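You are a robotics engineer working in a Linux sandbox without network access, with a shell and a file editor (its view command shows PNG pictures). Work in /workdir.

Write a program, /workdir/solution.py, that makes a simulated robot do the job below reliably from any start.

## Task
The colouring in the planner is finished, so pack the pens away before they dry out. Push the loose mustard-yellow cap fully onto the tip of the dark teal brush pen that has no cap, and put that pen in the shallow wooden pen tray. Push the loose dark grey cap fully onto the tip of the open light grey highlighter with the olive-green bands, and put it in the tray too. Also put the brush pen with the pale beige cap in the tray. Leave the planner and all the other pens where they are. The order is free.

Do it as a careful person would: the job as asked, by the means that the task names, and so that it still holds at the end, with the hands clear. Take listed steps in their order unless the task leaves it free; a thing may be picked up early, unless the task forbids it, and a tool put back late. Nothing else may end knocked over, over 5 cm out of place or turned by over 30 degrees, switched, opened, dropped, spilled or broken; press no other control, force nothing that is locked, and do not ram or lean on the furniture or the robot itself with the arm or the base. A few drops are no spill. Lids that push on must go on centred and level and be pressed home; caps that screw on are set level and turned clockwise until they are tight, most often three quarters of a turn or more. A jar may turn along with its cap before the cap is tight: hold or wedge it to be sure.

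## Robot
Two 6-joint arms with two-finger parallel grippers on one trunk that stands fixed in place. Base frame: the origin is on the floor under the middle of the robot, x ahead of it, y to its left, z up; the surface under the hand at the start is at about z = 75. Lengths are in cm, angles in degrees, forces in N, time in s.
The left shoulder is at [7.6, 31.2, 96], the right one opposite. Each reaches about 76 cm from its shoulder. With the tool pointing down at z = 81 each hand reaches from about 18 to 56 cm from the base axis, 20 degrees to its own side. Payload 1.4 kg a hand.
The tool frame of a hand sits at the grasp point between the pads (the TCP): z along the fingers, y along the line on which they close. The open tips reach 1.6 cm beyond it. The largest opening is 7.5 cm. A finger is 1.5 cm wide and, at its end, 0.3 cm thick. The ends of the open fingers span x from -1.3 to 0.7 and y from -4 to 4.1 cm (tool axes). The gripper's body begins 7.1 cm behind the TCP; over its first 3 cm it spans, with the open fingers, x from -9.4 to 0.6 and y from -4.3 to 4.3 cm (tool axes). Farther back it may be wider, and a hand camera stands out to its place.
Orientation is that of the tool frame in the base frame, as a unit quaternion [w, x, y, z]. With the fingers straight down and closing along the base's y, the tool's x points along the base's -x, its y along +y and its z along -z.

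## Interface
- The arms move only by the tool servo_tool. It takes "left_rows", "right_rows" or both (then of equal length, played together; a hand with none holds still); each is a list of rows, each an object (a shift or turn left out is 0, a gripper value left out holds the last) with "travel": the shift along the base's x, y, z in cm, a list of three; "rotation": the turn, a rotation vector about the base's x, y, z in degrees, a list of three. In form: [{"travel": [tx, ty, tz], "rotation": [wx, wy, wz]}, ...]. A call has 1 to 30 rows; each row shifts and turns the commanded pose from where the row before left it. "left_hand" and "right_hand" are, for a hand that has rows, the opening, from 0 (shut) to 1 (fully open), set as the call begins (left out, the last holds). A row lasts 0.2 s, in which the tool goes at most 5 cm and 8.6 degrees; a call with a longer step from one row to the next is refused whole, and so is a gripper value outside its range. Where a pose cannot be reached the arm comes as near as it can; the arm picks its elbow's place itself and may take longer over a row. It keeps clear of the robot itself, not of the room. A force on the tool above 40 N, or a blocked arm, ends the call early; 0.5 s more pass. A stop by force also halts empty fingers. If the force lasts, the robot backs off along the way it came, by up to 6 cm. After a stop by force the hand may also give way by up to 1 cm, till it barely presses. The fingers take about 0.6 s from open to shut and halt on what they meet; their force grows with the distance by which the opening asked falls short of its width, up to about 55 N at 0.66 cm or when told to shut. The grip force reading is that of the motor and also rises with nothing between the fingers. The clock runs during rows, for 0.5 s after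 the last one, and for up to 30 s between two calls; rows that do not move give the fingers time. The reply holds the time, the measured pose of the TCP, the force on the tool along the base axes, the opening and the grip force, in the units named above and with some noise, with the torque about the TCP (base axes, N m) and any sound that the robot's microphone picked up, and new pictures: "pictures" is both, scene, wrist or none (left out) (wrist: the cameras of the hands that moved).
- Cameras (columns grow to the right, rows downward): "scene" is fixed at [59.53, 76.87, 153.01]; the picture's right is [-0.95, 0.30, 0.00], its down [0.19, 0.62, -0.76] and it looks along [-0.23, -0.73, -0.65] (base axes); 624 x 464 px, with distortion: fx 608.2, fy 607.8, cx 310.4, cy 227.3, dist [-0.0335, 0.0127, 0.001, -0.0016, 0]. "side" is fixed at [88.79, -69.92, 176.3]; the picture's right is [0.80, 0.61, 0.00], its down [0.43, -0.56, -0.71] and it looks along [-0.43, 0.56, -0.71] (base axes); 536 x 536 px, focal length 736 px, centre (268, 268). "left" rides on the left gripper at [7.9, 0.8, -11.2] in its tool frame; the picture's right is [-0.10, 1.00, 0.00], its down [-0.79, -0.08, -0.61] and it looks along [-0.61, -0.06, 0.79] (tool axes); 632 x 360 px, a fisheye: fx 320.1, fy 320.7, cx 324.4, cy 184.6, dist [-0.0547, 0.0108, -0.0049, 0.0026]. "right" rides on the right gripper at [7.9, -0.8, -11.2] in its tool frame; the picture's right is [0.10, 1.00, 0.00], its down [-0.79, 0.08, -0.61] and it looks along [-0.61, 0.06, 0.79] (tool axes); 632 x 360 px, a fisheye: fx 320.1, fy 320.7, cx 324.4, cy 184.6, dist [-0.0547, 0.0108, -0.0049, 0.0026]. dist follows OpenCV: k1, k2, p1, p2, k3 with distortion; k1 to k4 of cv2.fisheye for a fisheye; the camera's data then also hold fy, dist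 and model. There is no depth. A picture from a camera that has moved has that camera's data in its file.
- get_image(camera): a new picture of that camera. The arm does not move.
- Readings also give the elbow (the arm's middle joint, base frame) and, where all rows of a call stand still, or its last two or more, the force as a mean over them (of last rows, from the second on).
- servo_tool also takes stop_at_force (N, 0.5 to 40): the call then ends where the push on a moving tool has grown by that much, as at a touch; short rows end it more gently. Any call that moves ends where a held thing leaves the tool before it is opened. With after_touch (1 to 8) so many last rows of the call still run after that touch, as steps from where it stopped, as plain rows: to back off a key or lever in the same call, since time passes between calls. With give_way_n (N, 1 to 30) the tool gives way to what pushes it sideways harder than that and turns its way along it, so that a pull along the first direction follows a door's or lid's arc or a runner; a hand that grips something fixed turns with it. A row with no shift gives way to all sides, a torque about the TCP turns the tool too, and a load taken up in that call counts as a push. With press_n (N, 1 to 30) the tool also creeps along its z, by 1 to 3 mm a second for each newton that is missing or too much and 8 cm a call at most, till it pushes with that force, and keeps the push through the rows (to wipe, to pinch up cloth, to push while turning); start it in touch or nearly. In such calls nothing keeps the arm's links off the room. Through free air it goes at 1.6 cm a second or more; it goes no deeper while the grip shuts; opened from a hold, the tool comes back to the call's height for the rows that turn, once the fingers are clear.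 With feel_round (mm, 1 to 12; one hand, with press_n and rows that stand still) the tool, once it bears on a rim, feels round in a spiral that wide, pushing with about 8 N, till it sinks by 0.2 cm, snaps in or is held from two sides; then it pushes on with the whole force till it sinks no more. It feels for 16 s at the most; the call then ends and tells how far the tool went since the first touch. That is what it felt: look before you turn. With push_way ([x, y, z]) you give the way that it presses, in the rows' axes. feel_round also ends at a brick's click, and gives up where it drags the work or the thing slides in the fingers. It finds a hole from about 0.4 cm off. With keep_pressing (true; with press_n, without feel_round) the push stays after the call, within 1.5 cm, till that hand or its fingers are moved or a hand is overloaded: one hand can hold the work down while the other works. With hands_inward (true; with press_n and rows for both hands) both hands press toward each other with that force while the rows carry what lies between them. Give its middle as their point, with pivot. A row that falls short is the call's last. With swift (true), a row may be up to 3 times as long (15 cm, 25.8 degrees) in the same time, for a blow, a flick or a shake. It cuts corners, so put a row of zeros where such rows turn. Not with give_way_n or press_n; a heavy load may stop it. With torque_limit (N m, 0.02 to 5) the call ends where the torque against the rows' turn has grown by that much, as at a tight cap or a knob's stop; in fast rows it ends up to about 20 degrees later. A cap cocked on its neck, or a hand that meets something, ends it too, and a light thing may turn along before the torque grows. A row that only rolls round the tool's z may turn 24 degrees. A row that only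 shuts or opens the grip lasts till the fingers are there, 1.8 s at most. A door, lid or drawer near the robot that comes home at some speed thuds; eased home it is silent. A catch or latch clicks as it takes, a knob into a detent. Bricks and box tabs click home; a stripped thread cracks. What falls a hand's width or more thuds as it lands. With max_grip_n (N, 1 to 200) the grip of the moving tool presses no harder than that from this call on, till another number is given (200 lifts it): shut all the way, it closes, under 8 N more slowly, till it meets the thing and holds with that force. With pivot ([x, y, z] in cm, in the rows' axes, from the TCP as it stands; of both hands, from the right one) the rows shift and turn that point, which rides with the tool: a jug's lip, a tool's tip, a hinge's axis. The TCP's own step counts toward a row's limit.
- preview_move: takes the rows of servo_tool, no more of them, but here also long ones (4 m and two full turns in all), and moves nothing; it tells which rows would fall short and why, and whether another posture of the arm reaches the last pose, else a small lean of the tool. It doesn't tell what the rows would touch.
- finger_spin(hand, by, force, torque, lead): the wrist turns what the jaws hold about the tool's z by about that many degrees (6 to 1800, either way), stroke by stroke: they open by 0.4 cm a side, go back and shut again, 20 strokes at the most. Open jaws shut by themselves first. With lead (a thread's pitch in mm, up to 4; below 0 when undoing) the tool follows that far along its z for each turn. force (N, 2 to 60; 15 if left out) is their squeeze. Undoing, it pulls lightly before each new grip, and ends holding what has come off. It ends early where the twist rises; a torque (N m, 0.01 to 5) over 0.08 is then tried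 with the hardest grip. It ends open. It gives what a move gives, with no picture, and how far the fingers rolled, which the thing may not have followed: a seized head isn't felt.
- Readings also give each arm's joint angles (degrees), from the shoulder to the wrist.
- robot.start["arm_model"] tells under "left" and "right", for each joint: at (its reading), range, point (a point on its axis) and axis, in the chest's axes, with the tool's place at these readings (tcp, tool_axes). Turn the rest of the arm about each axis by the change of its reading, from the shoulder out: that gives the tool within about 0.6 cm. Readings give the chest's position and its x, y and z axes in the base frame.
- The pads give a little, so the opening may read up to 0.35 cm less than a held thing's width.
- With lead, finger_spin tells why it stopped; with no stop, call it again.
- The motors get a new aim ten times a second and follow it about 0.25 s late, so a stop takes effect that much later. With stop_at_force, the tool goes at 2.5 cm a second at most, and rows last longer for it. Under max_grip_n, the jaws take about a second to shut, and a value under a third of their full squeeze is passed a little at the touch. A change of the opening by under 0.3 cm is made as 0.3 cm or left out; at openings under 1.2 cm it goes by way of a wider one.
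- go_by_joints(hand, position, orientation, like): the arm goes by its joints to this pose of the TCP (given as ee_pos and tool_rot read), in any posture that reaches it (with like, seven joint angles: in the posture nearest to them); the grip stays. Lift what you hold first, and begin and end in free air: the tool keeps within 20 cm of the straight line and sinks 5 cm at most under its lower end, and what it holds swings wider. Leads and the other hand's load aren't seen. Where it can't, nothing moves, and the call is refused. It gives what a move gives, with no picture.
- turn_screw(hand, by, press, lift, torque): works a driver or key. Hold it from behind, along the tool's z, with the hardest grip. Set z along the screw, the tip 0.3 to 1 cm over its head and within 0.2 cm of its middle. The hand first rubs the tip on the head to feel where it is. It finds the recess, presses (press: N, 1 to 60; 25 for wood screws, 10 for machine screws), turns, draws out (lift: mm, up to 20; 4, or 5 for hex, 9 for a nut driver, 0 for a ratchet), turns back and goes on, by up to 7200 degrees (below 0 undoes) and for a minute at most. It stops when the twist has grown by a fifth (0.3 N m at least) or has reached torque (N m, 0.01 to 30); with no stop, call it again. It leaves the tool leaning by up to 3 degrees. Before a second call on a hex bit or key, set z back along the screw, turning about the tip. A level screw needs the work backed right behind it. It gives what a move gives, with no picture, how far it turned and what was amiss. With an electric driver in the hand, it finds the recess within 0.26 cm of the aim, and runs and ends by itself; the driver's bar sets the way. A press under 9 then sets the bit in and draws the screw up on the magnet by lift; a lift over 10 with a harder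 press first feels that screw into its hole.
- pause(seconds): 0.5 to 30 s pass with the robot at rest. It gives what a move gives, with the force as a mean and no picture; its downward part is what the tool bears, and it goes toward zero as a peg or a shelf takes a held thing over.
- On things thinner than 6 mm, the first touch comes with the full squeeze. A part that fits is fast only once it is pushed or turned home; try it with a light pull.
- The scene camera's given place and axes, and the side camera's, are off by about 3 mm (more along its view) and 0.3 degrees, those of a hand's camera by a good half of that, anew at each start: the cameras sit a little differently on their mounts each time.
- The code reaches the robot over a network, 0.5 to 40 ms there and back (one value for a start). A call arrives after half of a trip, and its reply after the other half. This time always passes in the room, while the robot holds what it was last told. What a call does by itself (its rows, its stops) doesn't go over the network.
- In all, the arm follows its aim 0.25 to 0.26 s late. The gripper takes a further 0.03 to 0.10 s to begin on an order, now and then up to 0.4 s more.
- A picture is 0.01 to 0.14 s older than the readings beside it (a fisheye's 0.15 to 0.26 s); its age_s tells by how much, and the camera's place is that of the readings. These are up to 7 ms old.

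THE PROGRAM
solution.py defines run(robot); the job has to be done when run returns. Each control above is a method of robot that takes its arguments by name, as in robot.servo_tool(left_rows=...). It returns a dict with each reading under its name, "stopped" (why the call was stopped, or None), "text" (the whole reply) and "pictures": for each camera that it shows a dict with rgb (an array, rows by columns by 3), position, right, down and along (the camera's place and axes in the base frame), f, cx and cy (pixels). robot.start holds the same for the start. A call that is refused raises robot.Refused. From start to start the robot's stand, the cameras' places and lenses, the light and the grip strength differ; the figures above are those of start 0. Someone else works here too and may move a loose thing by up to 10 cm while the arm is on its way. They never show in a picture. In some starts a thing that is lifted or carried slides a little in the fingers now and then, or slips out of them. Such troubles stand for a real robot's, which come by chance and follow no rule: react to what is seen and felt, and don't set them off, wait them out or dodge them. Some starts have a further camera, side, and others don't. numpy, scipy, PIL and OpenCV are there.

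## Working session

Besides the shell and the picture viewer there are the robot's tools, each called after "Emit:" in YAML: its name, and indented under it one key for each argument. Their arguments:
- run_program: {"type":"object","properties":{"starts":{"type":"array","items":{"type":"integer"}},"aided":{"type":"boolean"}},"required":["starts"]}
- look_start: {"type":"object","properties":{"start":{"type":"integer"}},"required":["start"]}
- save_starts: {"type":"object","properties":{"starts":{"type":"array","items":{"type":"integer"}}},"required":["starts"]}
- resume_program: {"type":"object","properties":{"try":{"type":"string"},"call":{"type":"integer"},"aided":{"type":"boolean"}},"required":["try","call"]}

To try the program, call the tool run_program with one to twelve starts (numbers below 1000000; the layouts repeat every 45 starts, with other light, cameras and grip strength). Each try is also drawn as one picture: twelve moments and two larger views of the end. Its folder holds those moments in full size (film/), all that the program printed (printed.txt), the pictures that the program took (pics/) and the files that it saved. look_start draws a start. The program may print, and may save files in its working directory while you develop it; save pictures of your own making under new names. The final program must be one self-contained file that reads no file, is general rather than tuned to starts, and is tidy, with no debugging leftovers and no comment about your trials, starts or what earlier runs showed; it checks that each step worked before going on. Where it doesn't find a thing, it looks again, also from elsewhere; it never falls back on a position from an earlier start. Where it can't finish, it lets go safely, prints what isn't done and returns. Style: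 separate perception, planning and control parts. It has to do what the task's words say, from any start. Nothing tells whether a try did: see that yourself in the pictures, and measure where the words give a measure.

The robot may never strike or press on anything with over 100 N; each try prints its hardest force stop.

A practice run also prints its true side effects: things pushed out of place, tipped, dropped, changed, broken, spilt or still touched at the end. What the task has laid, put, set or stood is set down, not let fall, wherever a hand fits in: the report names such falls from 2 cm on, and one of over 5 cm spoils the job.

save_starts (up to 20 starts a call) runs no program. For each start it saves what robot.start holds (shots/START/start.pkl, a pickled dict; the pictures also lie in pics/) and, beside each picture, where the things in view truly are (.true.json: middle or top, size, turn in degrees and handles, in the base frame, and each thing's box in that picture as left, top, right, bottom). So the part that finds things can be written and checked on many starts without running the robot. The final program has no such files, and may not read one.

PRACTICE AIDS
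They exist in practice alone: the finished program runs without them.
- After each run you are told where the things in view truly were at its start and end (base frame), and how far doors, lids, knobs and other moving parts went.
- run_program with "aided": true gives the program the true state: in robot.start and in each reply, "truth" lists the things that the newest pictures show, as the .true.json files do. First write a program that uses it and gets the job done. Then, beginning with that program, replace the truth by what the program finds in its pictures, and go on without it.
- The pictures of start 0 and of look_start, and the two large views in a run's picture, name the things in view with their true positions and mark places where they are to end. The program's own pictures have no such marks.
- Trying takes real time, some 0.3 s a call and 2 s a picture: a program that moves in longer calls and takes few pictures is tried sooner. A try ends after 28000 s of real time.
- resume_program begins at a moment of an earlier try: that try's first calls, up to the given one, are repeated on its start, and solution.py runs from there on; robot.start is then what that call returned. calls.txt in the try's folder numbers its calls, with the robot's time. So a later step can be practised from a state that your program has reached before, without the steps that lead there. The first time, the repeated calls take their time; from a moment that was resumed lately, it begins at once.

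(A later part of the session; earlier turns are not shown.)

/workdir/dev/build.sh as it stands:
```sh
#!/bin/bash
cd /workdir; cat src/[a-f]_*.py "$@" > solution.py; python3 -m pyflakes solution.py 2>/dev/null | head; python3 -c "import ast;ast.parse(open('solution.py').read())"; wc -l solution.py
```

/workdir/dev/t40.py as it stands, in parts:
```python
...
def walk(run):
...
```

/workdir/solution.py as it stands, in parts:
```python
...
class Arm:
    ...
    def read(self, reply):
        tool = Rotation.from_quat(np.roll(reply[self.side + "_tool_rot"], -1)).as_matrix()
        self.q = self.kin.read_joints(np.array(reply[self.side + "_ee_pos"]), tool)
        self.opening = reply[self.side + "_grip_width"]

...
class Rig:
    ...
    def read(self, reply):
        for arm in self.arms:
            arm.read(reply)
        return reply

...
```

```bash
cd /workdir; dev/build.sh; sed -n 332,350p src/a_geometry.py; awk 'length>120{c++} length>m{m=length} END{print c" lines >120, max "m}' solution.py; awk 'length>120{print FILENAME":"FNR": "$0}' src/*.py | sed 's#src/##'; python3 - <<'EOF'
import ast,re,collections
src=open('/workdir/solution.py').read(); t=ast.parse(src)
words=collections.Counter(re.findall(r'[A-Za-z_]\w*',re.sub(r'"""(.|\n)*?"""|#.*','',src)))
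names=set()
for n in ast.walk(t):
    if isinstance(n,(ast.FunctionDef,ast.ClassDef)): names.add(n.name)
    if isinstance(n,ast.Name) and isinstance(n.ctx,ast.Store): names.add(n.id)
    if isinstance(n,ast.Attribute) and isinstance(n.ctx,ast.Store): names.add(n.attr)
    if isinstance(n,ast.arg): names.add(n.arg)
print('once:',[n for n in names if words[n]<2])
for f in ast.walk(t):
    if isinstance(f,ast.FunctionDef):
        st={n.id for n in ast.walk(f) if isinstance(n,ast.Name) and isinstance(n.ctx,ast.Store)}|{a.arg for a in f.args.args}
        ld={n.id for n in ast.walk(f) if isinstance(n,ast.Name) and isinstance(n.ctx,ast.Load)}
        u=st-ld-{'_','self'}
        if u: print('unused in',f.name,u)
print('no docstring:',[f.name for f in ast.walk(t) if isinstance(f,(ast.FunctionDef,ast.ClassDef)) and not ast.get_docstring(f) and f.end_lineno-f.lineno>5])
EOF
grep -n -i "trial\|earlier\|debug\|todo" solution.py | cut -c1-140
```

```text
2146 solution.py
        return norm(offset - share[..., None] * run) - self.kind.radius

    def in_hand(self, tcp, tool):
        return Rod(self.kind, (self.front - tcp) @ tool, self.way @ tool)

    def carried(self, tcp, tool):
        return Rod(self.kind, tcp + apply(tool, self.front), apply(tool, self.way))


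@dataclass
class Tray:
    """The pen tray: its middle on the table, the heading along which pens lie in it,
    and how far to the left of its middle the row of pens begins that lay in it already."""

    middle: np.ndarray
    heading: float
    edge: float = 0.0

    INNER = np.array([9.9, 12.0])
11 lines >120, max 130
a_geometry.py:241:         return Kind(name, length, self.radius, 0.42 * length, tuple(outline), tuple(steps), tuple(colours), cap.darkness / 2)
c_things.py:18:         return ramp(blue, 0.27, 0.19) * ramp(blue, -0.42, -0.28) * ramp(green - 0.25 * blue, -0.14, -0.07) * ramp(light, -1, -0.8)
c_things.py:149:     together = sum(np.interp(shifts * k, offsets, np.clip(np.nan_to_num(line), -0.3, 0.8)) for k, line in zip(slant, steps))
c_things.py:300:         pixels = view.project(centres + rod.kind.radius * unit(np.cross(rod.way, np.cross(view.eye - centres, rod.way))))
c_things.py:403:         return np.any([view.sees(view.project(points)) & (view.coarseness(points) < 0.16) for view in self.views], 0).all()
d_planning.py:308: DETOURS = sorted(np.transpose(grid([0, 3, 6, 10, -4], [0, 2.5, 6, 11], [0, 6, 12])), key=lambda d: np.abs(d) @ [1, 2, 1])
d_planning.py:328:         slack = np.array([gap_to_room(scene, *balls) - 1.2, gap_between(*balls, *obstacle) - 2.5, kin.margin(path) / 3 - 1])
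e_control.py:144:             path = arm.kin.joints(start + share * (tcp - start), turn(share * turn_vector(tool @ attitude.T)) @ attitude)
e_control.py:191:                 if np.isfinite(posture_cost(self.scene, arm.kin, (arm.pose[0] + wider)[None], arm.pose[1][None], arm.held)):
f_job.py:9:           ((33, -14, 86), 30, -50, 0), ((34, 24, 89), 110, 0, 0), ((47, 22, 91), 175, 0, -15), ((34, 20, 89), 250, 0, 0))
f_job.py:222:         rest = self.pen_arm.q, self.cap_arm.kin.joints(tcp + (self.pair.depth - self.overlap) * self.meeting.push(1), tool)
once: []
no docstring: ['run', '__init__', '__init__', '__init__', 'seek_fallen', 'take', 'put', 'carry_out']
948:        trials = state + spread * chance.standard_normal((600, 5))
949:        trials[:, 2] = np.clip(trials[:, 2], TABLE_Z + kind.radius, Tray.RIM_Z + 0.8)
950:        ways = direction(trials[:, 3], trials[:, 4])
951:        scores = patch_likeness(Rod(kind, trials[:, :3] + centre * ways, ways), views, masks)
952:        best = trials[np.argsort(0.0002 * trials[:, 4] ** 2 - scores)[:10]]
```

```bash
cd /workdir; ls; wc -l src/*.py; cat dev/build.sh; awk 'length>120{print FILENAME": "FNR}' src/*.py
```

```text
dev
old
out
pics
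runs
shots
solution.py
src
start0
   374 src/a_geometry.py
   213 src/b_camera.py
   580 src/c_things.py
   332 src/d_planning.py
   205 src/e_control.py
   442 src/f_job.py
  2146 total
#!/bin/bash
cd /workdir; cat src/[a-f]_*.py "$@" > solution.py; python3 -m pyflakes solution.py 2>/dev/null | head; python3 -c "import ast;ast.parse(open('solution.py').read())"; wc -l solution.py
src/a_geometry.py: 241
src/c_things.py: 18
src/c_things.py: 149
src/c_things.py: 300
src/c_things.py: 403
src/d_planning.py: 308
src/d_planning.py: 328
src/e_control.py: 144
src/e_control.py: 191
src/f_job.py: 9
src/f_job.py: 222
```

```bash
cd /workdir; cat src/a_geometry.py src/b_camera.py
```

```text
"""Cap the open brush pen and the highlighter, and pack them and the beige-capped pen into the tray.

Lengths are in cm, angles in degrees, forces in N.  The parts, in order:
geometry and models, perception, planning, control, and the job itself.
"""

import contextlib
import copy
import itertools
from dataclasses import dataclass

import cv2
import numpy as np
from scipy import ndimage
from scipy.spatial.transform import Rotation

# ======================================================================
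# Geometry and models
# ======================================================================

TABLE_Z = 75.0
UP = np.array([0.0, 0.0, 1.0])
DOWN = np.array([1e-4, 0.0, -1.0])  # a hair off plumb, so that it has a heading


def norm(v):
    return np.linalg.norm(v, axis=-1)


def unit(v):
    v = np.asarray(v, float)
    return v / norm(v)[..., None]


def dot(a, b):
    return (a * b).sum(-1)


def apply(matrix, v):
    return (matrix @ np.asarray(v, float)[..., None])[..., 0]


def angle_between(a, b):
    return np.degrees(np.arccos(np.clip(dot(unit(a), unit(b)), -1, 1)))


def turn_about(axis, degrees):
    """Rotation matrices about one axis, for any array of angles."""
    cross = np.cross(np.eye(3), axis)
    a = np.radians(degrees)[..., None, None]
    return np.eye(3) + np.sin(a) * cross + (1 - np.cos(a)) * (cross @ cross)


def turn(vector):
    return Rotation.from_rotvec(vector, degrees=True).as_matrix()


def turn_vector(matrix):
    return Rotation.from_matrix(matrix).as_rotvec(degrees=True)


def direction(heading, rise=0.0):
    h, r = np.broadcast_arrays(np.radians(heading), np.radians(rise))
    return np.stack([np.cos(h) * np.cos(r), np.sin(h) * np.cos(r), np.sin(r)], -1)


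def heading_of(v):
    return np.degrees(np.arctan2(v[..., 1], v[..., 0]))


def hand_axes(way, roll=0.0, lean=0.0):
    """Tool axes with the camera toward `way` and the fingers down, then rolled
    about that way and leant away from the camera's side."""
    way = unit(way)
    across = unit(np.cross(way, UP))
    upright = np.stack([way, across, np.cross(way, across)], -1)
    return upright @ turn_about([1, 0, 0], roll) @ turn_about([0, 1, 0], lean)


def grid(*axes):
    """All combinations of the given values, as flat arrays."""
    return [a.ravel() for a in np.meshgrid(*[np.asarray(a, float) for a in axes], indexing="ij")]


class Kinematics:
    """One arm's chain.  `error` holds what calibration finds: six joint offsets,
    a shift and a tilt of the arm's foot, and a shift of the lens on the hand."""

    READINGS = [0, 1, 3, 4, 5, 6]
    STIFFNESS = np.array([80.0, 80.0, 80.0, 10.0, 10.0, 10.0])  # N m / rad
    USUAL_ERROR = np.array([0, 0, 0.4, 0, 0, 0, 0, 0, -0.14, 0, -0.86, 0, 0, 0])

    def __init__(self, start, side):
        model = start["arm_model"][side]
        chest, origin = np.array(start["chest axes"]).T, np.array(start["chest position"])
        self.side = side
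        self.error = self.USUAL_ERROR.copy()
        self.rest = np.array(model["at"])[self.READINGS]
        self.points = np.array(model["point"])[self.READINGS] @ chest.T + origin
        self.axes = unit(np.array(model["axis"])[self.READINGS] @ chest.T)
        self.tcp = chest @ np.array(model["tcp"]) + origin
        self.tool = Rotation.from_matrix(chest @ np.array(model["tool_axes"]).T).as_matrix()

        tcp, tool, joints, axes = self.chain(np.array([0.0, 0.0, 90.0, 90.0, 90.0, 0.0]))
        upper, fore = joints[2] - joints[1], joints[3] - joints[2]
        self.foot = np.array([joints[0, 0], joints[0, 1], joints[1, 2]])
        self.shoulder = joints[1, 0] - joints[0, 0]
        self.lengths = np.hypot(upper[0], upper[2]), np.hypot(fore[0], fore[2]), joints[3, 2] - joints[4, 2]
        self.straight = np.degrees(np.arctan2(fore[2], fore[0]))
        self.wrist = tool.T @ (np.array([joints[5, 0], joints[5, 1], joints[4, 2]]) - tcp)
        self.signs = np.sign([axes[0, 2], axes[4, 0], axes[5, 2]])
        self.low, self.high = np.array(model["range"], float)[self.READINGS].T
        self.high[0] = 85
        self.low[2], self.high[2] = self.straight + 15, 160
        self.low[4], self.high[4] = self.low[4] + 15, self.high[4] - 15

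    def chain(self, q):
        """TCP, tool axes, joint points and joint axes, as the motors read them."""
        axes_now, shift = np.broadcast_to(np.eye(3), q.shape[:-1] + (3, 3)), 0.0
        points, axes = [], []
        for i, (point, axis) in enumerate(zip(self.points, self.axes)):
            points.append(axes_now @ point + shift)
            axes.append(axes_now @ axis)
            axes_now = axes_now @ turn_about(axis, q[..., i] - self.rest[i])
            shift = points[-1] - axes_now @ point
        return axes_now @ self.tcp + shift, axes_now @ self.tool, np.stack(points, -2), np.stack(axes, -2)

    def read_joints(self, tcp, tool):
        """Joint angles for a pose as the motors read it."""
        upper, fore, link = self.lengths
        wrist = tcp + tool @ self.wrist - self.foot
        azimuth = heading_of(wrist)
        out, across = direction(azimuth), direction(azimuth + 90)
        x, z = tool[..., 0], tool[..., 2]
        sway = np.arcsin(np.clip(dot(z, across), -1, 1))
        pitch = np.arctan2(dot(z, out), z[..., 2]) % (2 * np.pi)
        home = np.cos(pitch)[..., None] * out - np.sin(pitch)[..., None] * UP
        spin = np.arctan2(-dot(np.cross(home, x), z), dot(home, x))
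        reach = norm(wrist[..., :2]) - link * np.sin(pitch) - self.shoulder
        height = wrist[..., 2] - link * np.cos(pitch)
        bend = np.arccos(np.clip((reach**2 + height**2 - upper**2 - fore**2) / (2 * upper * fore), -1, 1))
        lift = np.degrees(np.arctan2(reach, height) - np.arctan2(fore * np.sin(bend), upper + fore * np.cos(bend)))
        elbow = np.degrees(bend) + self.straight
        return np.stack([self.signs[0] * azimuth, lift, elbow, np.degrees(pitch) - lift - elbow,
                         90 + self.signs[1] * np.degrees(sway), self.signs[2] * np.degrees(spin)], -1)

    def sag(self, q):
        """How far the joints yield to the arm's own weight, unseen by the motors."""
        upper, fore, pitch = np.moveaxis(np.radians(np.cumsum(q[..., 1:4], -1) - [0, self.straight, 0]), -1, 0)
        none = np.zeros_like(fore)
        return np.stack([none, 0.47 * np.sin(upper), 0.3 * np.sin(fore), 0.63 * np.sin(pitch),
                         -0.27 * np.cos(np.radians(q[..., 4])) * np.cos(pitch), none], -1)

    def pose(self, q, error=None):
        """True TCP and tool axes at these joint readings."""
        error = self.error if error is None else error
        tcp, tool, _, _ = self.chain(q + error[:6] + self.sag(q))
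        tilt = turn([error[9], error[10], 0.0])
        return self.foot + error[6:9] + (tcp - self.foot) @ tilt.T, tilt @ tool

    def joints(self, tcp, tool):
        """Joint readings that truly put the tool there."""
        tilt = turn([self.error[9], self.error[10], 0.0])
        tcp = self.foot + (np.asarray(tcp, float) - self.foot - self.error[6:9]) @ tilt
        q = self.read_joints(tcp, tilt.T @ tool) - self.error[:6]
        return q - self.sag(q - self.sag(q))

    def margin(self, q):
        """Degrees left to the nearest joint limit or stretched posture; below 0 out of reach."""
        bent = np.minimum(q[..., 2], q[..., 2] + self.error[2]) - self.low[2]
        return np.minimum(np.minimum(q - self.low, self.high - q).min(-1), bent)

    def strain(self, q, force, at):
        """How far beyond q the soft joints must be aimed to exert this force at that point."""
        _, _, points, axes = self.chain(q)
        torque = dot(np.cross(axes, (at[..., None, :] - points) / 100), force[..., None, :])
        return np.degrees(torque / self.STIFFNESS)

    def body(self, q):
        """Centres of the balls (radii: BODY_RADII) that enclose the hand and the arm."""
        tcp, tool = self.pose(q)
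        _, _, points, axes = self.chain(q + self.error[:6])
        points = points + self.error[6:9]
        hand = tcp[..., None, :] + HAND_BALLS[:, :3] @ np.swapaxes(tool, -1, -2)
        motor = hand[..., -1, :] + 6.0 * self.signs[1] * axes[..., 4, :]
        links = [points[..., end, :] + share * (points[..., end - 1, :] - points[..., end, :])
                 for end in (3, 2) for share in np.linspace(0, 0.8, 5)]
        return np.concatenate([hand, np.stack([motor] + links, -2)], -2)


# Balls round the hand in tool axes (x, y, z, radius): fingers, palm, camera, wrist.
HAND_BALLS = np.array([
    [0.0, 0, 0.7, 0.9], [-0.9, 0, -1.6, 1.9], [-1.7, 0, -4.6, 3.1],
    [-1.5, 2.5, -8.2, 2.8], [-1.5, -2.5, -8.2, 2.8], [-7.3, 2.5, -8.2, 2.8], [-7.3, -2.5, -8.2, 2.8],
    [9.4, 0, -12.2, 2.4], [4.0, 0, -13.3, 1.6], [-4.4, 0, -12.5, 3.4], [-4.4, 0, -16.6, 3.4]])
FINGER_BALLS = 3
BODY_RADII = np.r_[HAND_BALLS[:, 3], 4.0, 4.8, 4.0, 4.0, 4.0, 4.0, 5.0, 4.4, 4.4, 4.4, 4.4]
PLATFORM = np.array([[-10.0, -43.3, 79.8], [16.4, 43.3, 85.9]])


@dataclass(eq=False)
class Kind:
    """How a pen or cap looks, by the distance back from its front (the tip, the mouth, or a capped pen's cap).

    grip:    where the pads hold it best
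    outline: (from, to, radius at each, +1 where it is bluer than wood, -1 where yellower)
    steps:   (place, radius, sign of the change in blueness going back, whether it is an end)
    colours: (from, to, colour)
    darkness: how much being darker than wood counts as being bluer
    ring:    the place of a shiny ring, where nothing else tells its ends apart
    patch:   (from, to, colour) of the part by which a cap is known among other things
    """

    name: str
    length: float
    radius: float
    grip: float
    outline: tuple
    steps: tuple
    colours: tuple
    darkness: float = 0.0
    ring: float = 0.0
    patch: tuple = ()

    @property
    def stations(self):
        """Places along the outline, with the radius and the sign at each."""
        return np.transpose([(s, np.interp(s, (a, b), (ra, rb)), sign) for a, b, ra, rb, sign in self.outline
                             for s in np.arange(a, b + 0.01, 0.2)])

    def under(self, cap, depth, name):
        """This pen with the cap pushed `depth` onto it."""
        shift = cap.length - depth
        outline = [(cap.length - b, cap.length - a, rb, ra, sign) for a, b, ra, rb, sign in cap.outline]
        outline += [(a + shift, b + shift, *rest) for a, b, *rest in self.outline if a > depth]
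        steps = [(cap.length - s, r, -sign, end) for s, r, sign, end in cap.steps if s > 0]
        steps += [(s + shift, *rest) for s, *rest in self.steps if s > depth + 0.4]
        colours = [(a + shift, b + shift, colour) for a, b, colour in self.colours if a > depth]
        colours += [(cap.length - b, cap.length - a, colour) for a, b, colour in cap.colours if a > 0]
        length = self.length + shift
        return Kind(name, length, self.radius, 0.42 * length, tuple(outline), tuple(steps), tuple(colours), cap.darkness / 2)


BRUSH_PEN = Kind(
    "open brush pen", 17.9, 0.5, 4.9,
    ((1.15, 2.2, 0.23, 0.41, 1), (2.3, 3.7, 0.42, 0.42, 1), (3.95, 14.4, 0.5, 0.5, 1), (14.5, 17.6, 0.5, 0.42, 1)),
    ((0.95, 0.2, 1, False), (17.9, 0.42, -1, True)),
    ((7.0, 11.0, "teal"), (15.0, 17.4, "teal"), (1.9, 3.6, "teal"), (-1.6, -0.4, "wood"), (-0.2, 0.5, "warm"),
     (18.6, 19.0, "warm")))
MUSTARD_CAP = Kind(
    "mustard cap", 4.8, 0.61, 4.0,
    ((0.2, 1.5, 0.65, 0.65, 1), (1.95, 4.55, 0.65, 0.63, -1)),
    ((0.0, 0.62, 1, True), (1.7, 0.62, -1, False), (4.8, 0.6, 1, True)),
    ((0.45, 1.25, "teal"), (2.3, 4.3, "mustard"), (-1.5, -0.7, "warm"), (5.5, 6.0, "warm")),
    patch=(1.7, 4.8, "mustard"))
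BEIGE_CAP = Kind(
    "beige cap", 4.8, 0.61, 4.0, MUSTARD_CAP.outline[:1], MUSTARD_CAP.steps[:2],
    ((0.45, 1.25, "teal"), (2.4, 4.2, "beige")))
HIGHLIGHTER = Kind(
    "open highlighter", 12.4, 0.55, 4.3,
    ((0.75, 1.55, 0.3, 0.43, 1), (1.65, 2.3, 0.45, 0.45, 1), (5.3, 11.9, 0.55, 0.55, 1)),
    ((0.5, 0.25, 1, False), (2.7, 0.55, -1, False), (3.22, 0.55, 1, False), (3.63, 0.55, -1, False),
     (4.15, 0.55, 1, False), (4.56, 0.55, -1, False), (5.08, 0.55, 1, False), (12.4, 0.3, -1, True)),
    ((5.5, 11.8, "light"), (2.8, 5.0, "banded"), (1.1, 2.3, "light"), (-1.3, -0.4, "warm"), (13.1, 13.6, "warm")))
GREY_CAP = Kind(
    "grey cap", 3.6, 0.55, 2.75,
    ((0.2, 2.45, 0.55, 0.55, 1), (3.2, 3.45, 0.55, 0.55, 1)),
    ((0.0, 0.55, 1, True), (3.6, 0.5, -1, True)),
    ((0.5, 3.2, "dark"), (-1.6, -0.9, "warm"), (4.5, 5.2, "warm")),
    darkness=0.45, ring=2.85, patch=(0.0, 3.6, "slate"))


class Pair:
    """An open pen, its cap, how deep the tip goes in, and the two as one."""

    def __init__(self, pen, cap, depth, name):
        self.pen, self.cap, self.depth = pen, cap, depth
        self.capped = pen.under(cap, depth, name)


PAIRS = (Pair(HIGHLIGHTER, GREY_CAP, 2.4, "capped highlighter"), Pair(BRUSH_PEN, MUSTARD_CAP, 3.8, "capped brush pen"))
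BEIGE_PEN = BRUSH_PEN.under(BEIGE_CAP, 3.8, "beige-capped pen")


@dataclass
class Rod:
    """A pen or cap in place: its front, and the way that the front points.  Both may be arrays of places."""

    kind: Kind
    front: np.ndarray
    way: np.ndarray

    def at(self, back):
        return self.front - np.asarray(back, float)[..., None] * self.way

    def along(self, back):
        return self.front[..., None, :] - np.asarray(back, float)[:, None] * self.way[..., None, :]

    def spine(self, count=7):
        return self.along(np.linspace(0, self.kind.length, count))

    @property
    def middle(self):
        return self.at(self.kind.length / 2)

    @property
    def standing(self):
        return np.all(self.way[..., 2] < -0.9)

    @property
    def as_array(self):
        return Rod(self.kind, self.front[None], self.way[None])

    @property
    def pad_place(self):
        """For a rod in tool axes: how far behind its front the pads hold it."""
        return (self.front - UP) @ self.way

    @property
    def centred(self):
        """For a rod in tool axes: its place once the pads have closed on it."""
        way = unit(self.way * [1, 0, 1])
        return Rod(self.kind, self.at(self.pad_place) * [1, 0, 1] + self.pad_place * way, way)

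    def pick(self, index):
        return Rod(self.kind, self.front[index], self.way[index])

    def distance(self, points):
        """The level distance from the rod's surface to each point."""
        offset, run = (points - self.front)[..., :2], -self.kind.length * self.way[:2]
        share = np.clip(offset @ run / (run @ run + 1e-9), 0, 1)
        return norm(offset - share[..., None] * run) - self.kind.radius

    def in_hand(self, tcp, tool):
        return Rod(self.kind, (self.front - tcp) @ tool, self.way @ tool)

    def carried(self, tcp, tool):
        return Rod(self.kind, tcp + apply(tool, self.front), apply(tool, self.way))


@dataclass
class Tray:
    """The pen tray: its middle on the table, the heading along which pens lie in it,
    and how far to the left of its middle the row of pens begins that lay in it already."""

    middle: np.ndarray
    heading: float
    edge: float = 0.0

    INNER = np.array([9.9, 12.0])
    WALL = 0.5
    FLOOR_Z = TABLE_Z + 0.5
    RIM_Z = TABLE_Z + 1.6

    @property
    def axes(self):
        return direction([self.heading, self.heading + 90])

    @property
    def frame(self):
        return np.r_[self.middle, TABLE_Z], turn_about(UP, np.float64(self.heading))

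    def local(self, points):
        return (points[..., :2] - self.middle) @ self.axes[:, :2].T

    def point(self, along, across, z):
        return np.r_[self.middle, z] + np.stack(np.broadcast_arrays(along, across), -1) @ self.axes

    def inside(self, points):
        """How far within the walls the points are; below 0 outside."""
        return (self.INNER - np.abs(self.local(points))).min(-1)

    def taken(self, points):
        return (self.inside(points) > -self.WALL) & (self.local(points)[..., 1] > self.edge - 0.3)


# ======================================================================
# Perception: pictures and calibration
# ======================================================================

FINGER_HULLS = (
    np.array([[0.75, 0, 1.6], [-0.7, 0, 1.6], [0.75, 0.25, 1.5], [0.8, 0.65, -1.4], [-2.8, 0, -1.4], [0.8, 0, -1.4]]),
    np.array([[0.8, 0, -1.4], [0.8, 0.65, -1.4], [-2.8, 0, -1.4], [1.0, 2.3, -5.4], [0.9, 2.4, -7.1], [-5.5, 0, -7.1],
              [0.9, 0, -7.1]]),
)
PALM_HULL = np.array([[x, y, z] for x, z in ((0.8, -6.3), (0.8, -10.0)) for y in np.linspace(-4.6, 4.6, 7)])


class View:
    """A hand camera's picture, placed by the calibrated arm.  `tints` holds each pixel's blueness, greenness
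    and lightness as logarithms relative to the table's wood; `clear` marks the pixels that show no robot."""

    def __init__(self, picture, kin, q, opening):
        self.rgb, self.kin, self.q, self.opening = picture["rgb"], kin, q, opening
        self.lens = np.array([[picture["f"], 0, picture["cx"]], [0, picture.get("fy", picture["f"]), picture["cy"]],
                              [0, 0, 1.0]])
        self.dist = np.array(picture["dist"], float)
        tcp, tool, _, _ = kin.chain(q)
        axes = Rotation.from_matrix(np.array([picture["right"], picture["down"], picture["along"]]).T).as_matrix()
        self.mount = tool.T @ (np.array(picture["position"]) - tcp), tool.T @ axes
        self.place()
        rows, columns = np.indices(self.rgb.shape[:2])
        self.clear = (np.hypot(columns - picture["cx"], rows - picture["cy"]) < 0.97 * picture["f"]).astype(np.uint8)
        self.hide_fingers(self.tcp, self.tool, opening, 4)
        self.hide(self.tcp + PALM_HULL @ self.tool.T, 8)

        level = np.log(cv2.GaussianBlur(self.rgb.astype(np.float32), (0, 0), 0.7) + 12)
        tints = np.dstack([level[..., 2] - level[..., 0], level[..., 1] - level[..., 0], level[..., 1]])
        shown = tints[self.clear > 0]
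        self.tints = tints - np.median(shown[shown[:, 0] < np.percentile(shown[:, 0], 15) + 0.2], 0)

    def pose_with(self, error):
        tcp, tool = self.kin.pose(self.q, error)
        return tcp + tool @ (self.mount[0] + error[11:14]), tool @ self.mount[1]

    def place(self):
        self.tcp, self.tool = self.kin.pose(self.q)
        self.eye, self.axes = self.pose_with(self.kin.error)

    def hide(self, points, margin):
        """Mark the outline of these points as showing nothing of the table."""
        hull = cv2.convexHull(np.round(self.project(points)).astype(np.int32))
        cv2.fillConvexPoly(self.clear, hull, 0)
        cv2.polylines(self.clear, [hull], True, 0, 2 * margin)

    def hide_fingers(self, tcp, tool, opening, margin):
        for sign in (-1, 1):
            for hull in FINGER_HULLS:
                self.hide(tcp + ((hull + [0, opening / 2, 0]) * [1, sign, 1]) @ tool.T, margin)

    def hide_balls(self, centres, radii):
        ring = direction(np.arange(0, 360, 30))
        for centre, radius in zip(centres, radii):
            if angle_between(centre - self.eye, self.axes[:, 2]) < 75:
                self.hide(centre + radius * ring @ hand_axes(centre - self.eye)[:, [1, 2, 0]].T, 1)

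    def project(self, points):
        local = (points - self.eye) @ self.axes
        radius = np.hypot(local[..., 0], local[..., 1]) + 1e-9
        angle = np.minimum(np.arctan2(radius, local[..., 2]), 1.5)
        scale = angle * np.polyval(np.r_[self.dist[::-1], 1], angle * angle) / radius
        return local[..., :2] * scale[..., None] * np.diag(self.lens)[:2] + self.lens[:2, 2]

    def sample(self, image, pixels):
        """Values of a picture-sized array at any array of pixel places."""
        count = pixels.size // 2
        places = np.resize(pixels.astype(np.float32), (count // 1024 + 1, 1024, 2))
        values = cv2.remap(image, places, None, cv2.INTER_LINEAR)
        return values.reshape((-1,) + image.shape[2:])[:count].reshape(pixels.shape[:-1] + image.shape[2:])

    def sees(self, pixels):
        return self.sample(self.clear * np.uint8(255), pixels) == 255

    def coarseness(self, points):
        """Roughly the cm that a pixel spans on a level surface at these points."""
        ray = points - self.eye
        return norm(ray) / self.lens[0, 0] * np.sqrt(norm(ray) / np.abs(ray[..., 2]))


class Plan:
    """A raster over the table: rows run along x, columns along y."""

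    def __init__(self, step, low=(12.0, -52.0), high=(80.0, 52.0)):
        self.step, self.low = step, np.array(low)
        self.xy = np.stack(np.meshgrid(*[np.arange(a, b, step) for a, b in zip(low, high)], indexing="ij"), -1)
        self.shape = self.xy.shape[:2]

    def points(self, z):
        return np.dstack([self.xy, np.full(self.shape, z)])

    def lookup(self, raster, points):
        cell = np.clip(np.round((points[..., :2] - self.low) / self.step).astype(int), 0, np.array(self.shape) - 1)
        return raster[cell[..., 0], cell[..., 1]]


PATCH = 14


def grain(view, plan):
    """The view laid onto the table with only its fine texture left, and how coarse it is at each whole patch."""
    points = plan.points(TABLE_Z)
    pixels = view.project(points)
    grey = view.sample(cv2.GaussianBlur(np.log(view.rgb.mean(2, dtype=np.float32) + 10), (0, 0), 0.7), pixels)
    texture = cv2.GaussianBlur(grey, (0, 0), 0.9) - cv2.GaussianBlur(grey, (0, 0), 5)
    whole = cv2.erode(view.sees(pixels).astype(np.uint8), np.ones((2 * PATCH + 5,) * 2)) > 0
    return texture, np.where(whole, view.coarseness(points), np.inf)


def match_patch(patch, texture, cell, reach):
    """Shift in cells at which the patch recurs near `cell`, and how sharply, or None."""
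    span = PATCH + reach
    score = cv2.matchTemplate(texture[cell[0] - span:cell[0] + span + 1, cell[1] - span:cell[1] + span + 1], patch,
                              cv2.TM_CCOEFF_NORMED)
    i, j = np.unravel_index(score.argmax(), score.shape)
    if score[i, j] < 0.55 or min(i, j) == 0 or max(i, j) == 2 * reach:
        return None
    s = score[i - 1:i + 2, j - 1:j + 2].astype(float)
    mixed = (s[2, 0] + s[0, 2] - s[2, 2] - s[0, 0]) / 4
    bend = np.array([[2 * s[1, 1] - s[0, 1] - s[2, 1], mixed], [mixed, 2 * s[1, 1] - s[1, 0] - s[1, 2]]])
    if np.linalg.eigvalsh(bend)[0] < 1e-3:
        return None
    fine = np.linalg.solve(bend, [(s[2, 1] - s[0, 1]) / 2, (s[1, 2] - s[1, 0]) / 2])
    return np.array([i, j]) - reach + np.clip(fine, -1, 1), bend


def match_views(views, step, reach):
    """Places on the table that two views share: both views' numbers and rays, and a weight for their gap."""
    plan = Plan(step)
    textures, coarse = zip(*[grain(view, plan) for view in views])
    coarse, span, matches = np.array(coarse), PATCH + reach, []
    for cell in np.transpose(grid(*[np.arange(span, n - span, 2.1 / step) for n in plan.shape])).astype(int):
        here = coarse[:, cell[0], cell[1]]
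        first, *others = np.argsort(here)[:6]
        patch = textures[first][cell[0] - PATCH:cell[0] + PATCH + 1, cell[1] - PATCH:cell[1] + PATCH + 1]
        point = np.r_[plan.xy[cell[0], cell[1]], TABLE_Z]
        for other in others:
            found = match_patch(patch, textures[other], cell, reach) if here[other] < 0.22 else None
            if found is None:
                continue
            pair = (views[first], point), (views[other], point + np.r_[found[0] * step, 0])
            rays = [unit(at - view.eye) for view, at in pair]
            parallax = (rays[0] / rays[0][2] - rays[1] / rays[1][2])[:2]
            height = 0.03 if patch.std() < 0.035 else 1.0
            spread = (step / 3) ** 2 * (0.04 * np.linalg.inv(found[1]) + np.eye(2))
            weight = np.linalg.cholesky(np.linalg.inv(spread + height**2 * np.outer(parallax, parallax))).T
            matches.append(([first, other], [ray @ view.axes for ray, (view, _) in zip(rays, pair)], weight))
    return [np.array(column) for column in zip(*matches)]


ERROR_SPREAD = np.array([1, 0.35, 0.35, 3, 3, 3.5, 2, 2, 0.3, 0.18, 0.18, 0.14, 0.12, 0.14])
PLAY_SPREAD = np.array([0.12, 0.12, 0.15, 0.07, 0.1, 0.06])


def adjust(views, step, reach, tolerance):
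    """Refit the arms' errors, and a little play for each view, so that the views agree about the table.
    Gives the number of places on which they do."""
    matches = match_views(views, step, reach)
    if not matches:
        return 0
    numbers, rays, weights = matches
    kins = list(dict.fromkeys(view.kin for view in views))
    spread = np.r_[np.tile(ERROR_SPREAD, len(kins)), np.tile(PLAY_SPREAD, len(views))]
    usual = np.r_[np.tile(Kinematics.USUAL_ERROR, len(kins)), np.zeros(6 * len(views))]
    state = np.r_[np.concatenate([kin.error for kin in kins]), np.zeros(6 * len(views))]
    size = len(ERROR_SPREAD)
    for _ in range(8):
        change = np.zeros((len(views), 6, len(state)))
        for n, view in enumerate(views):
            own, play = kins.index(view.kin) * size, len(kins) * size + 6 * n
            view.kin.error = state[own:own + size].copy()
            view.place()
            for k, nudge in enumerate(0.01 * np.eye(size)):
                eye, axes = view.pose_with(view.kin.error + nudge)
                change[n, :, own + k] = np.r_[turn_vector(axes @ view.axes.T), eye - view.eye] / 0.01
            change[n, :, play:play + 6] = np.eye(6)
            view.axes, view.eye = turn(state[play:play + 3]) @ view.axes, view.eye + state[play + 3:play + 6]
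        eyes = np.array([view.eye for view in views])[numbers]
        ways = apply(np.array([view.axes for view in views])[numbers], rays)
        ways *= ((TABLE_Z - eyes[..., 2]) / ways[..., 2])[..., None]
        gaps = apply(weights, ((eyes + ways)[:, 0] - (eyes + ways)[:, 1])[:, :2])
        flatten = (np.eye(3) - (ways / ways[..., 2:])[..., None] * UP)[..., :2, :]
        swing = np.radians(np.cross(ways[..., None, :], np.eye(3)))
        slopes = weights[:, None] @ np.concatenate([flatten @ swing, flatten], -1)
        trust = 0.5 / np.hypot(1, norm(gaps) / tolerance)
        slope = (slopes[:, 0] @ change[numbers[:, 0]] - slopes[:, 1] @ change[numbers[:, 1]]) * trust[:, None, None]
        slope = slope.reshape(-1, len(state))
        state -= np.linalg.solve(slope.T @ slope + np.diag(spread**-2),
                                 slope.T @ (gaps * trust[:, None]).ravel() + (state - usual) / spread**2)
    return int((norm(gaps) < 1.5).sum())


def calibrate(views):
    """Find both arms' errors from views of the table; each arm's first three must be alike in attitude."""
    kins = list(dict.fromkeys(view.kin for view in views))
    for kin in kins:
        adjust([view for view in views if view.kin is kin][:3], 0.25, 10, 4)
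    for view in views:
        view.place()
    adjust(views, 0.25, 14, 3)
    adjust(views, 0.15, 6, 1.5)
    agreed = adjust(views, 0.15, 3, 1)
    drift = np.mean([view.tcp - view.kin.chain(view.q)[0] for view in views], 0) * [1, 1, 0]
    for kin in kins:
        kin.error[6:9] -= drift
    for view in views:
        view.tcp, view.eye = view.tcp - drift, view.eye - drift
    return agreed
```

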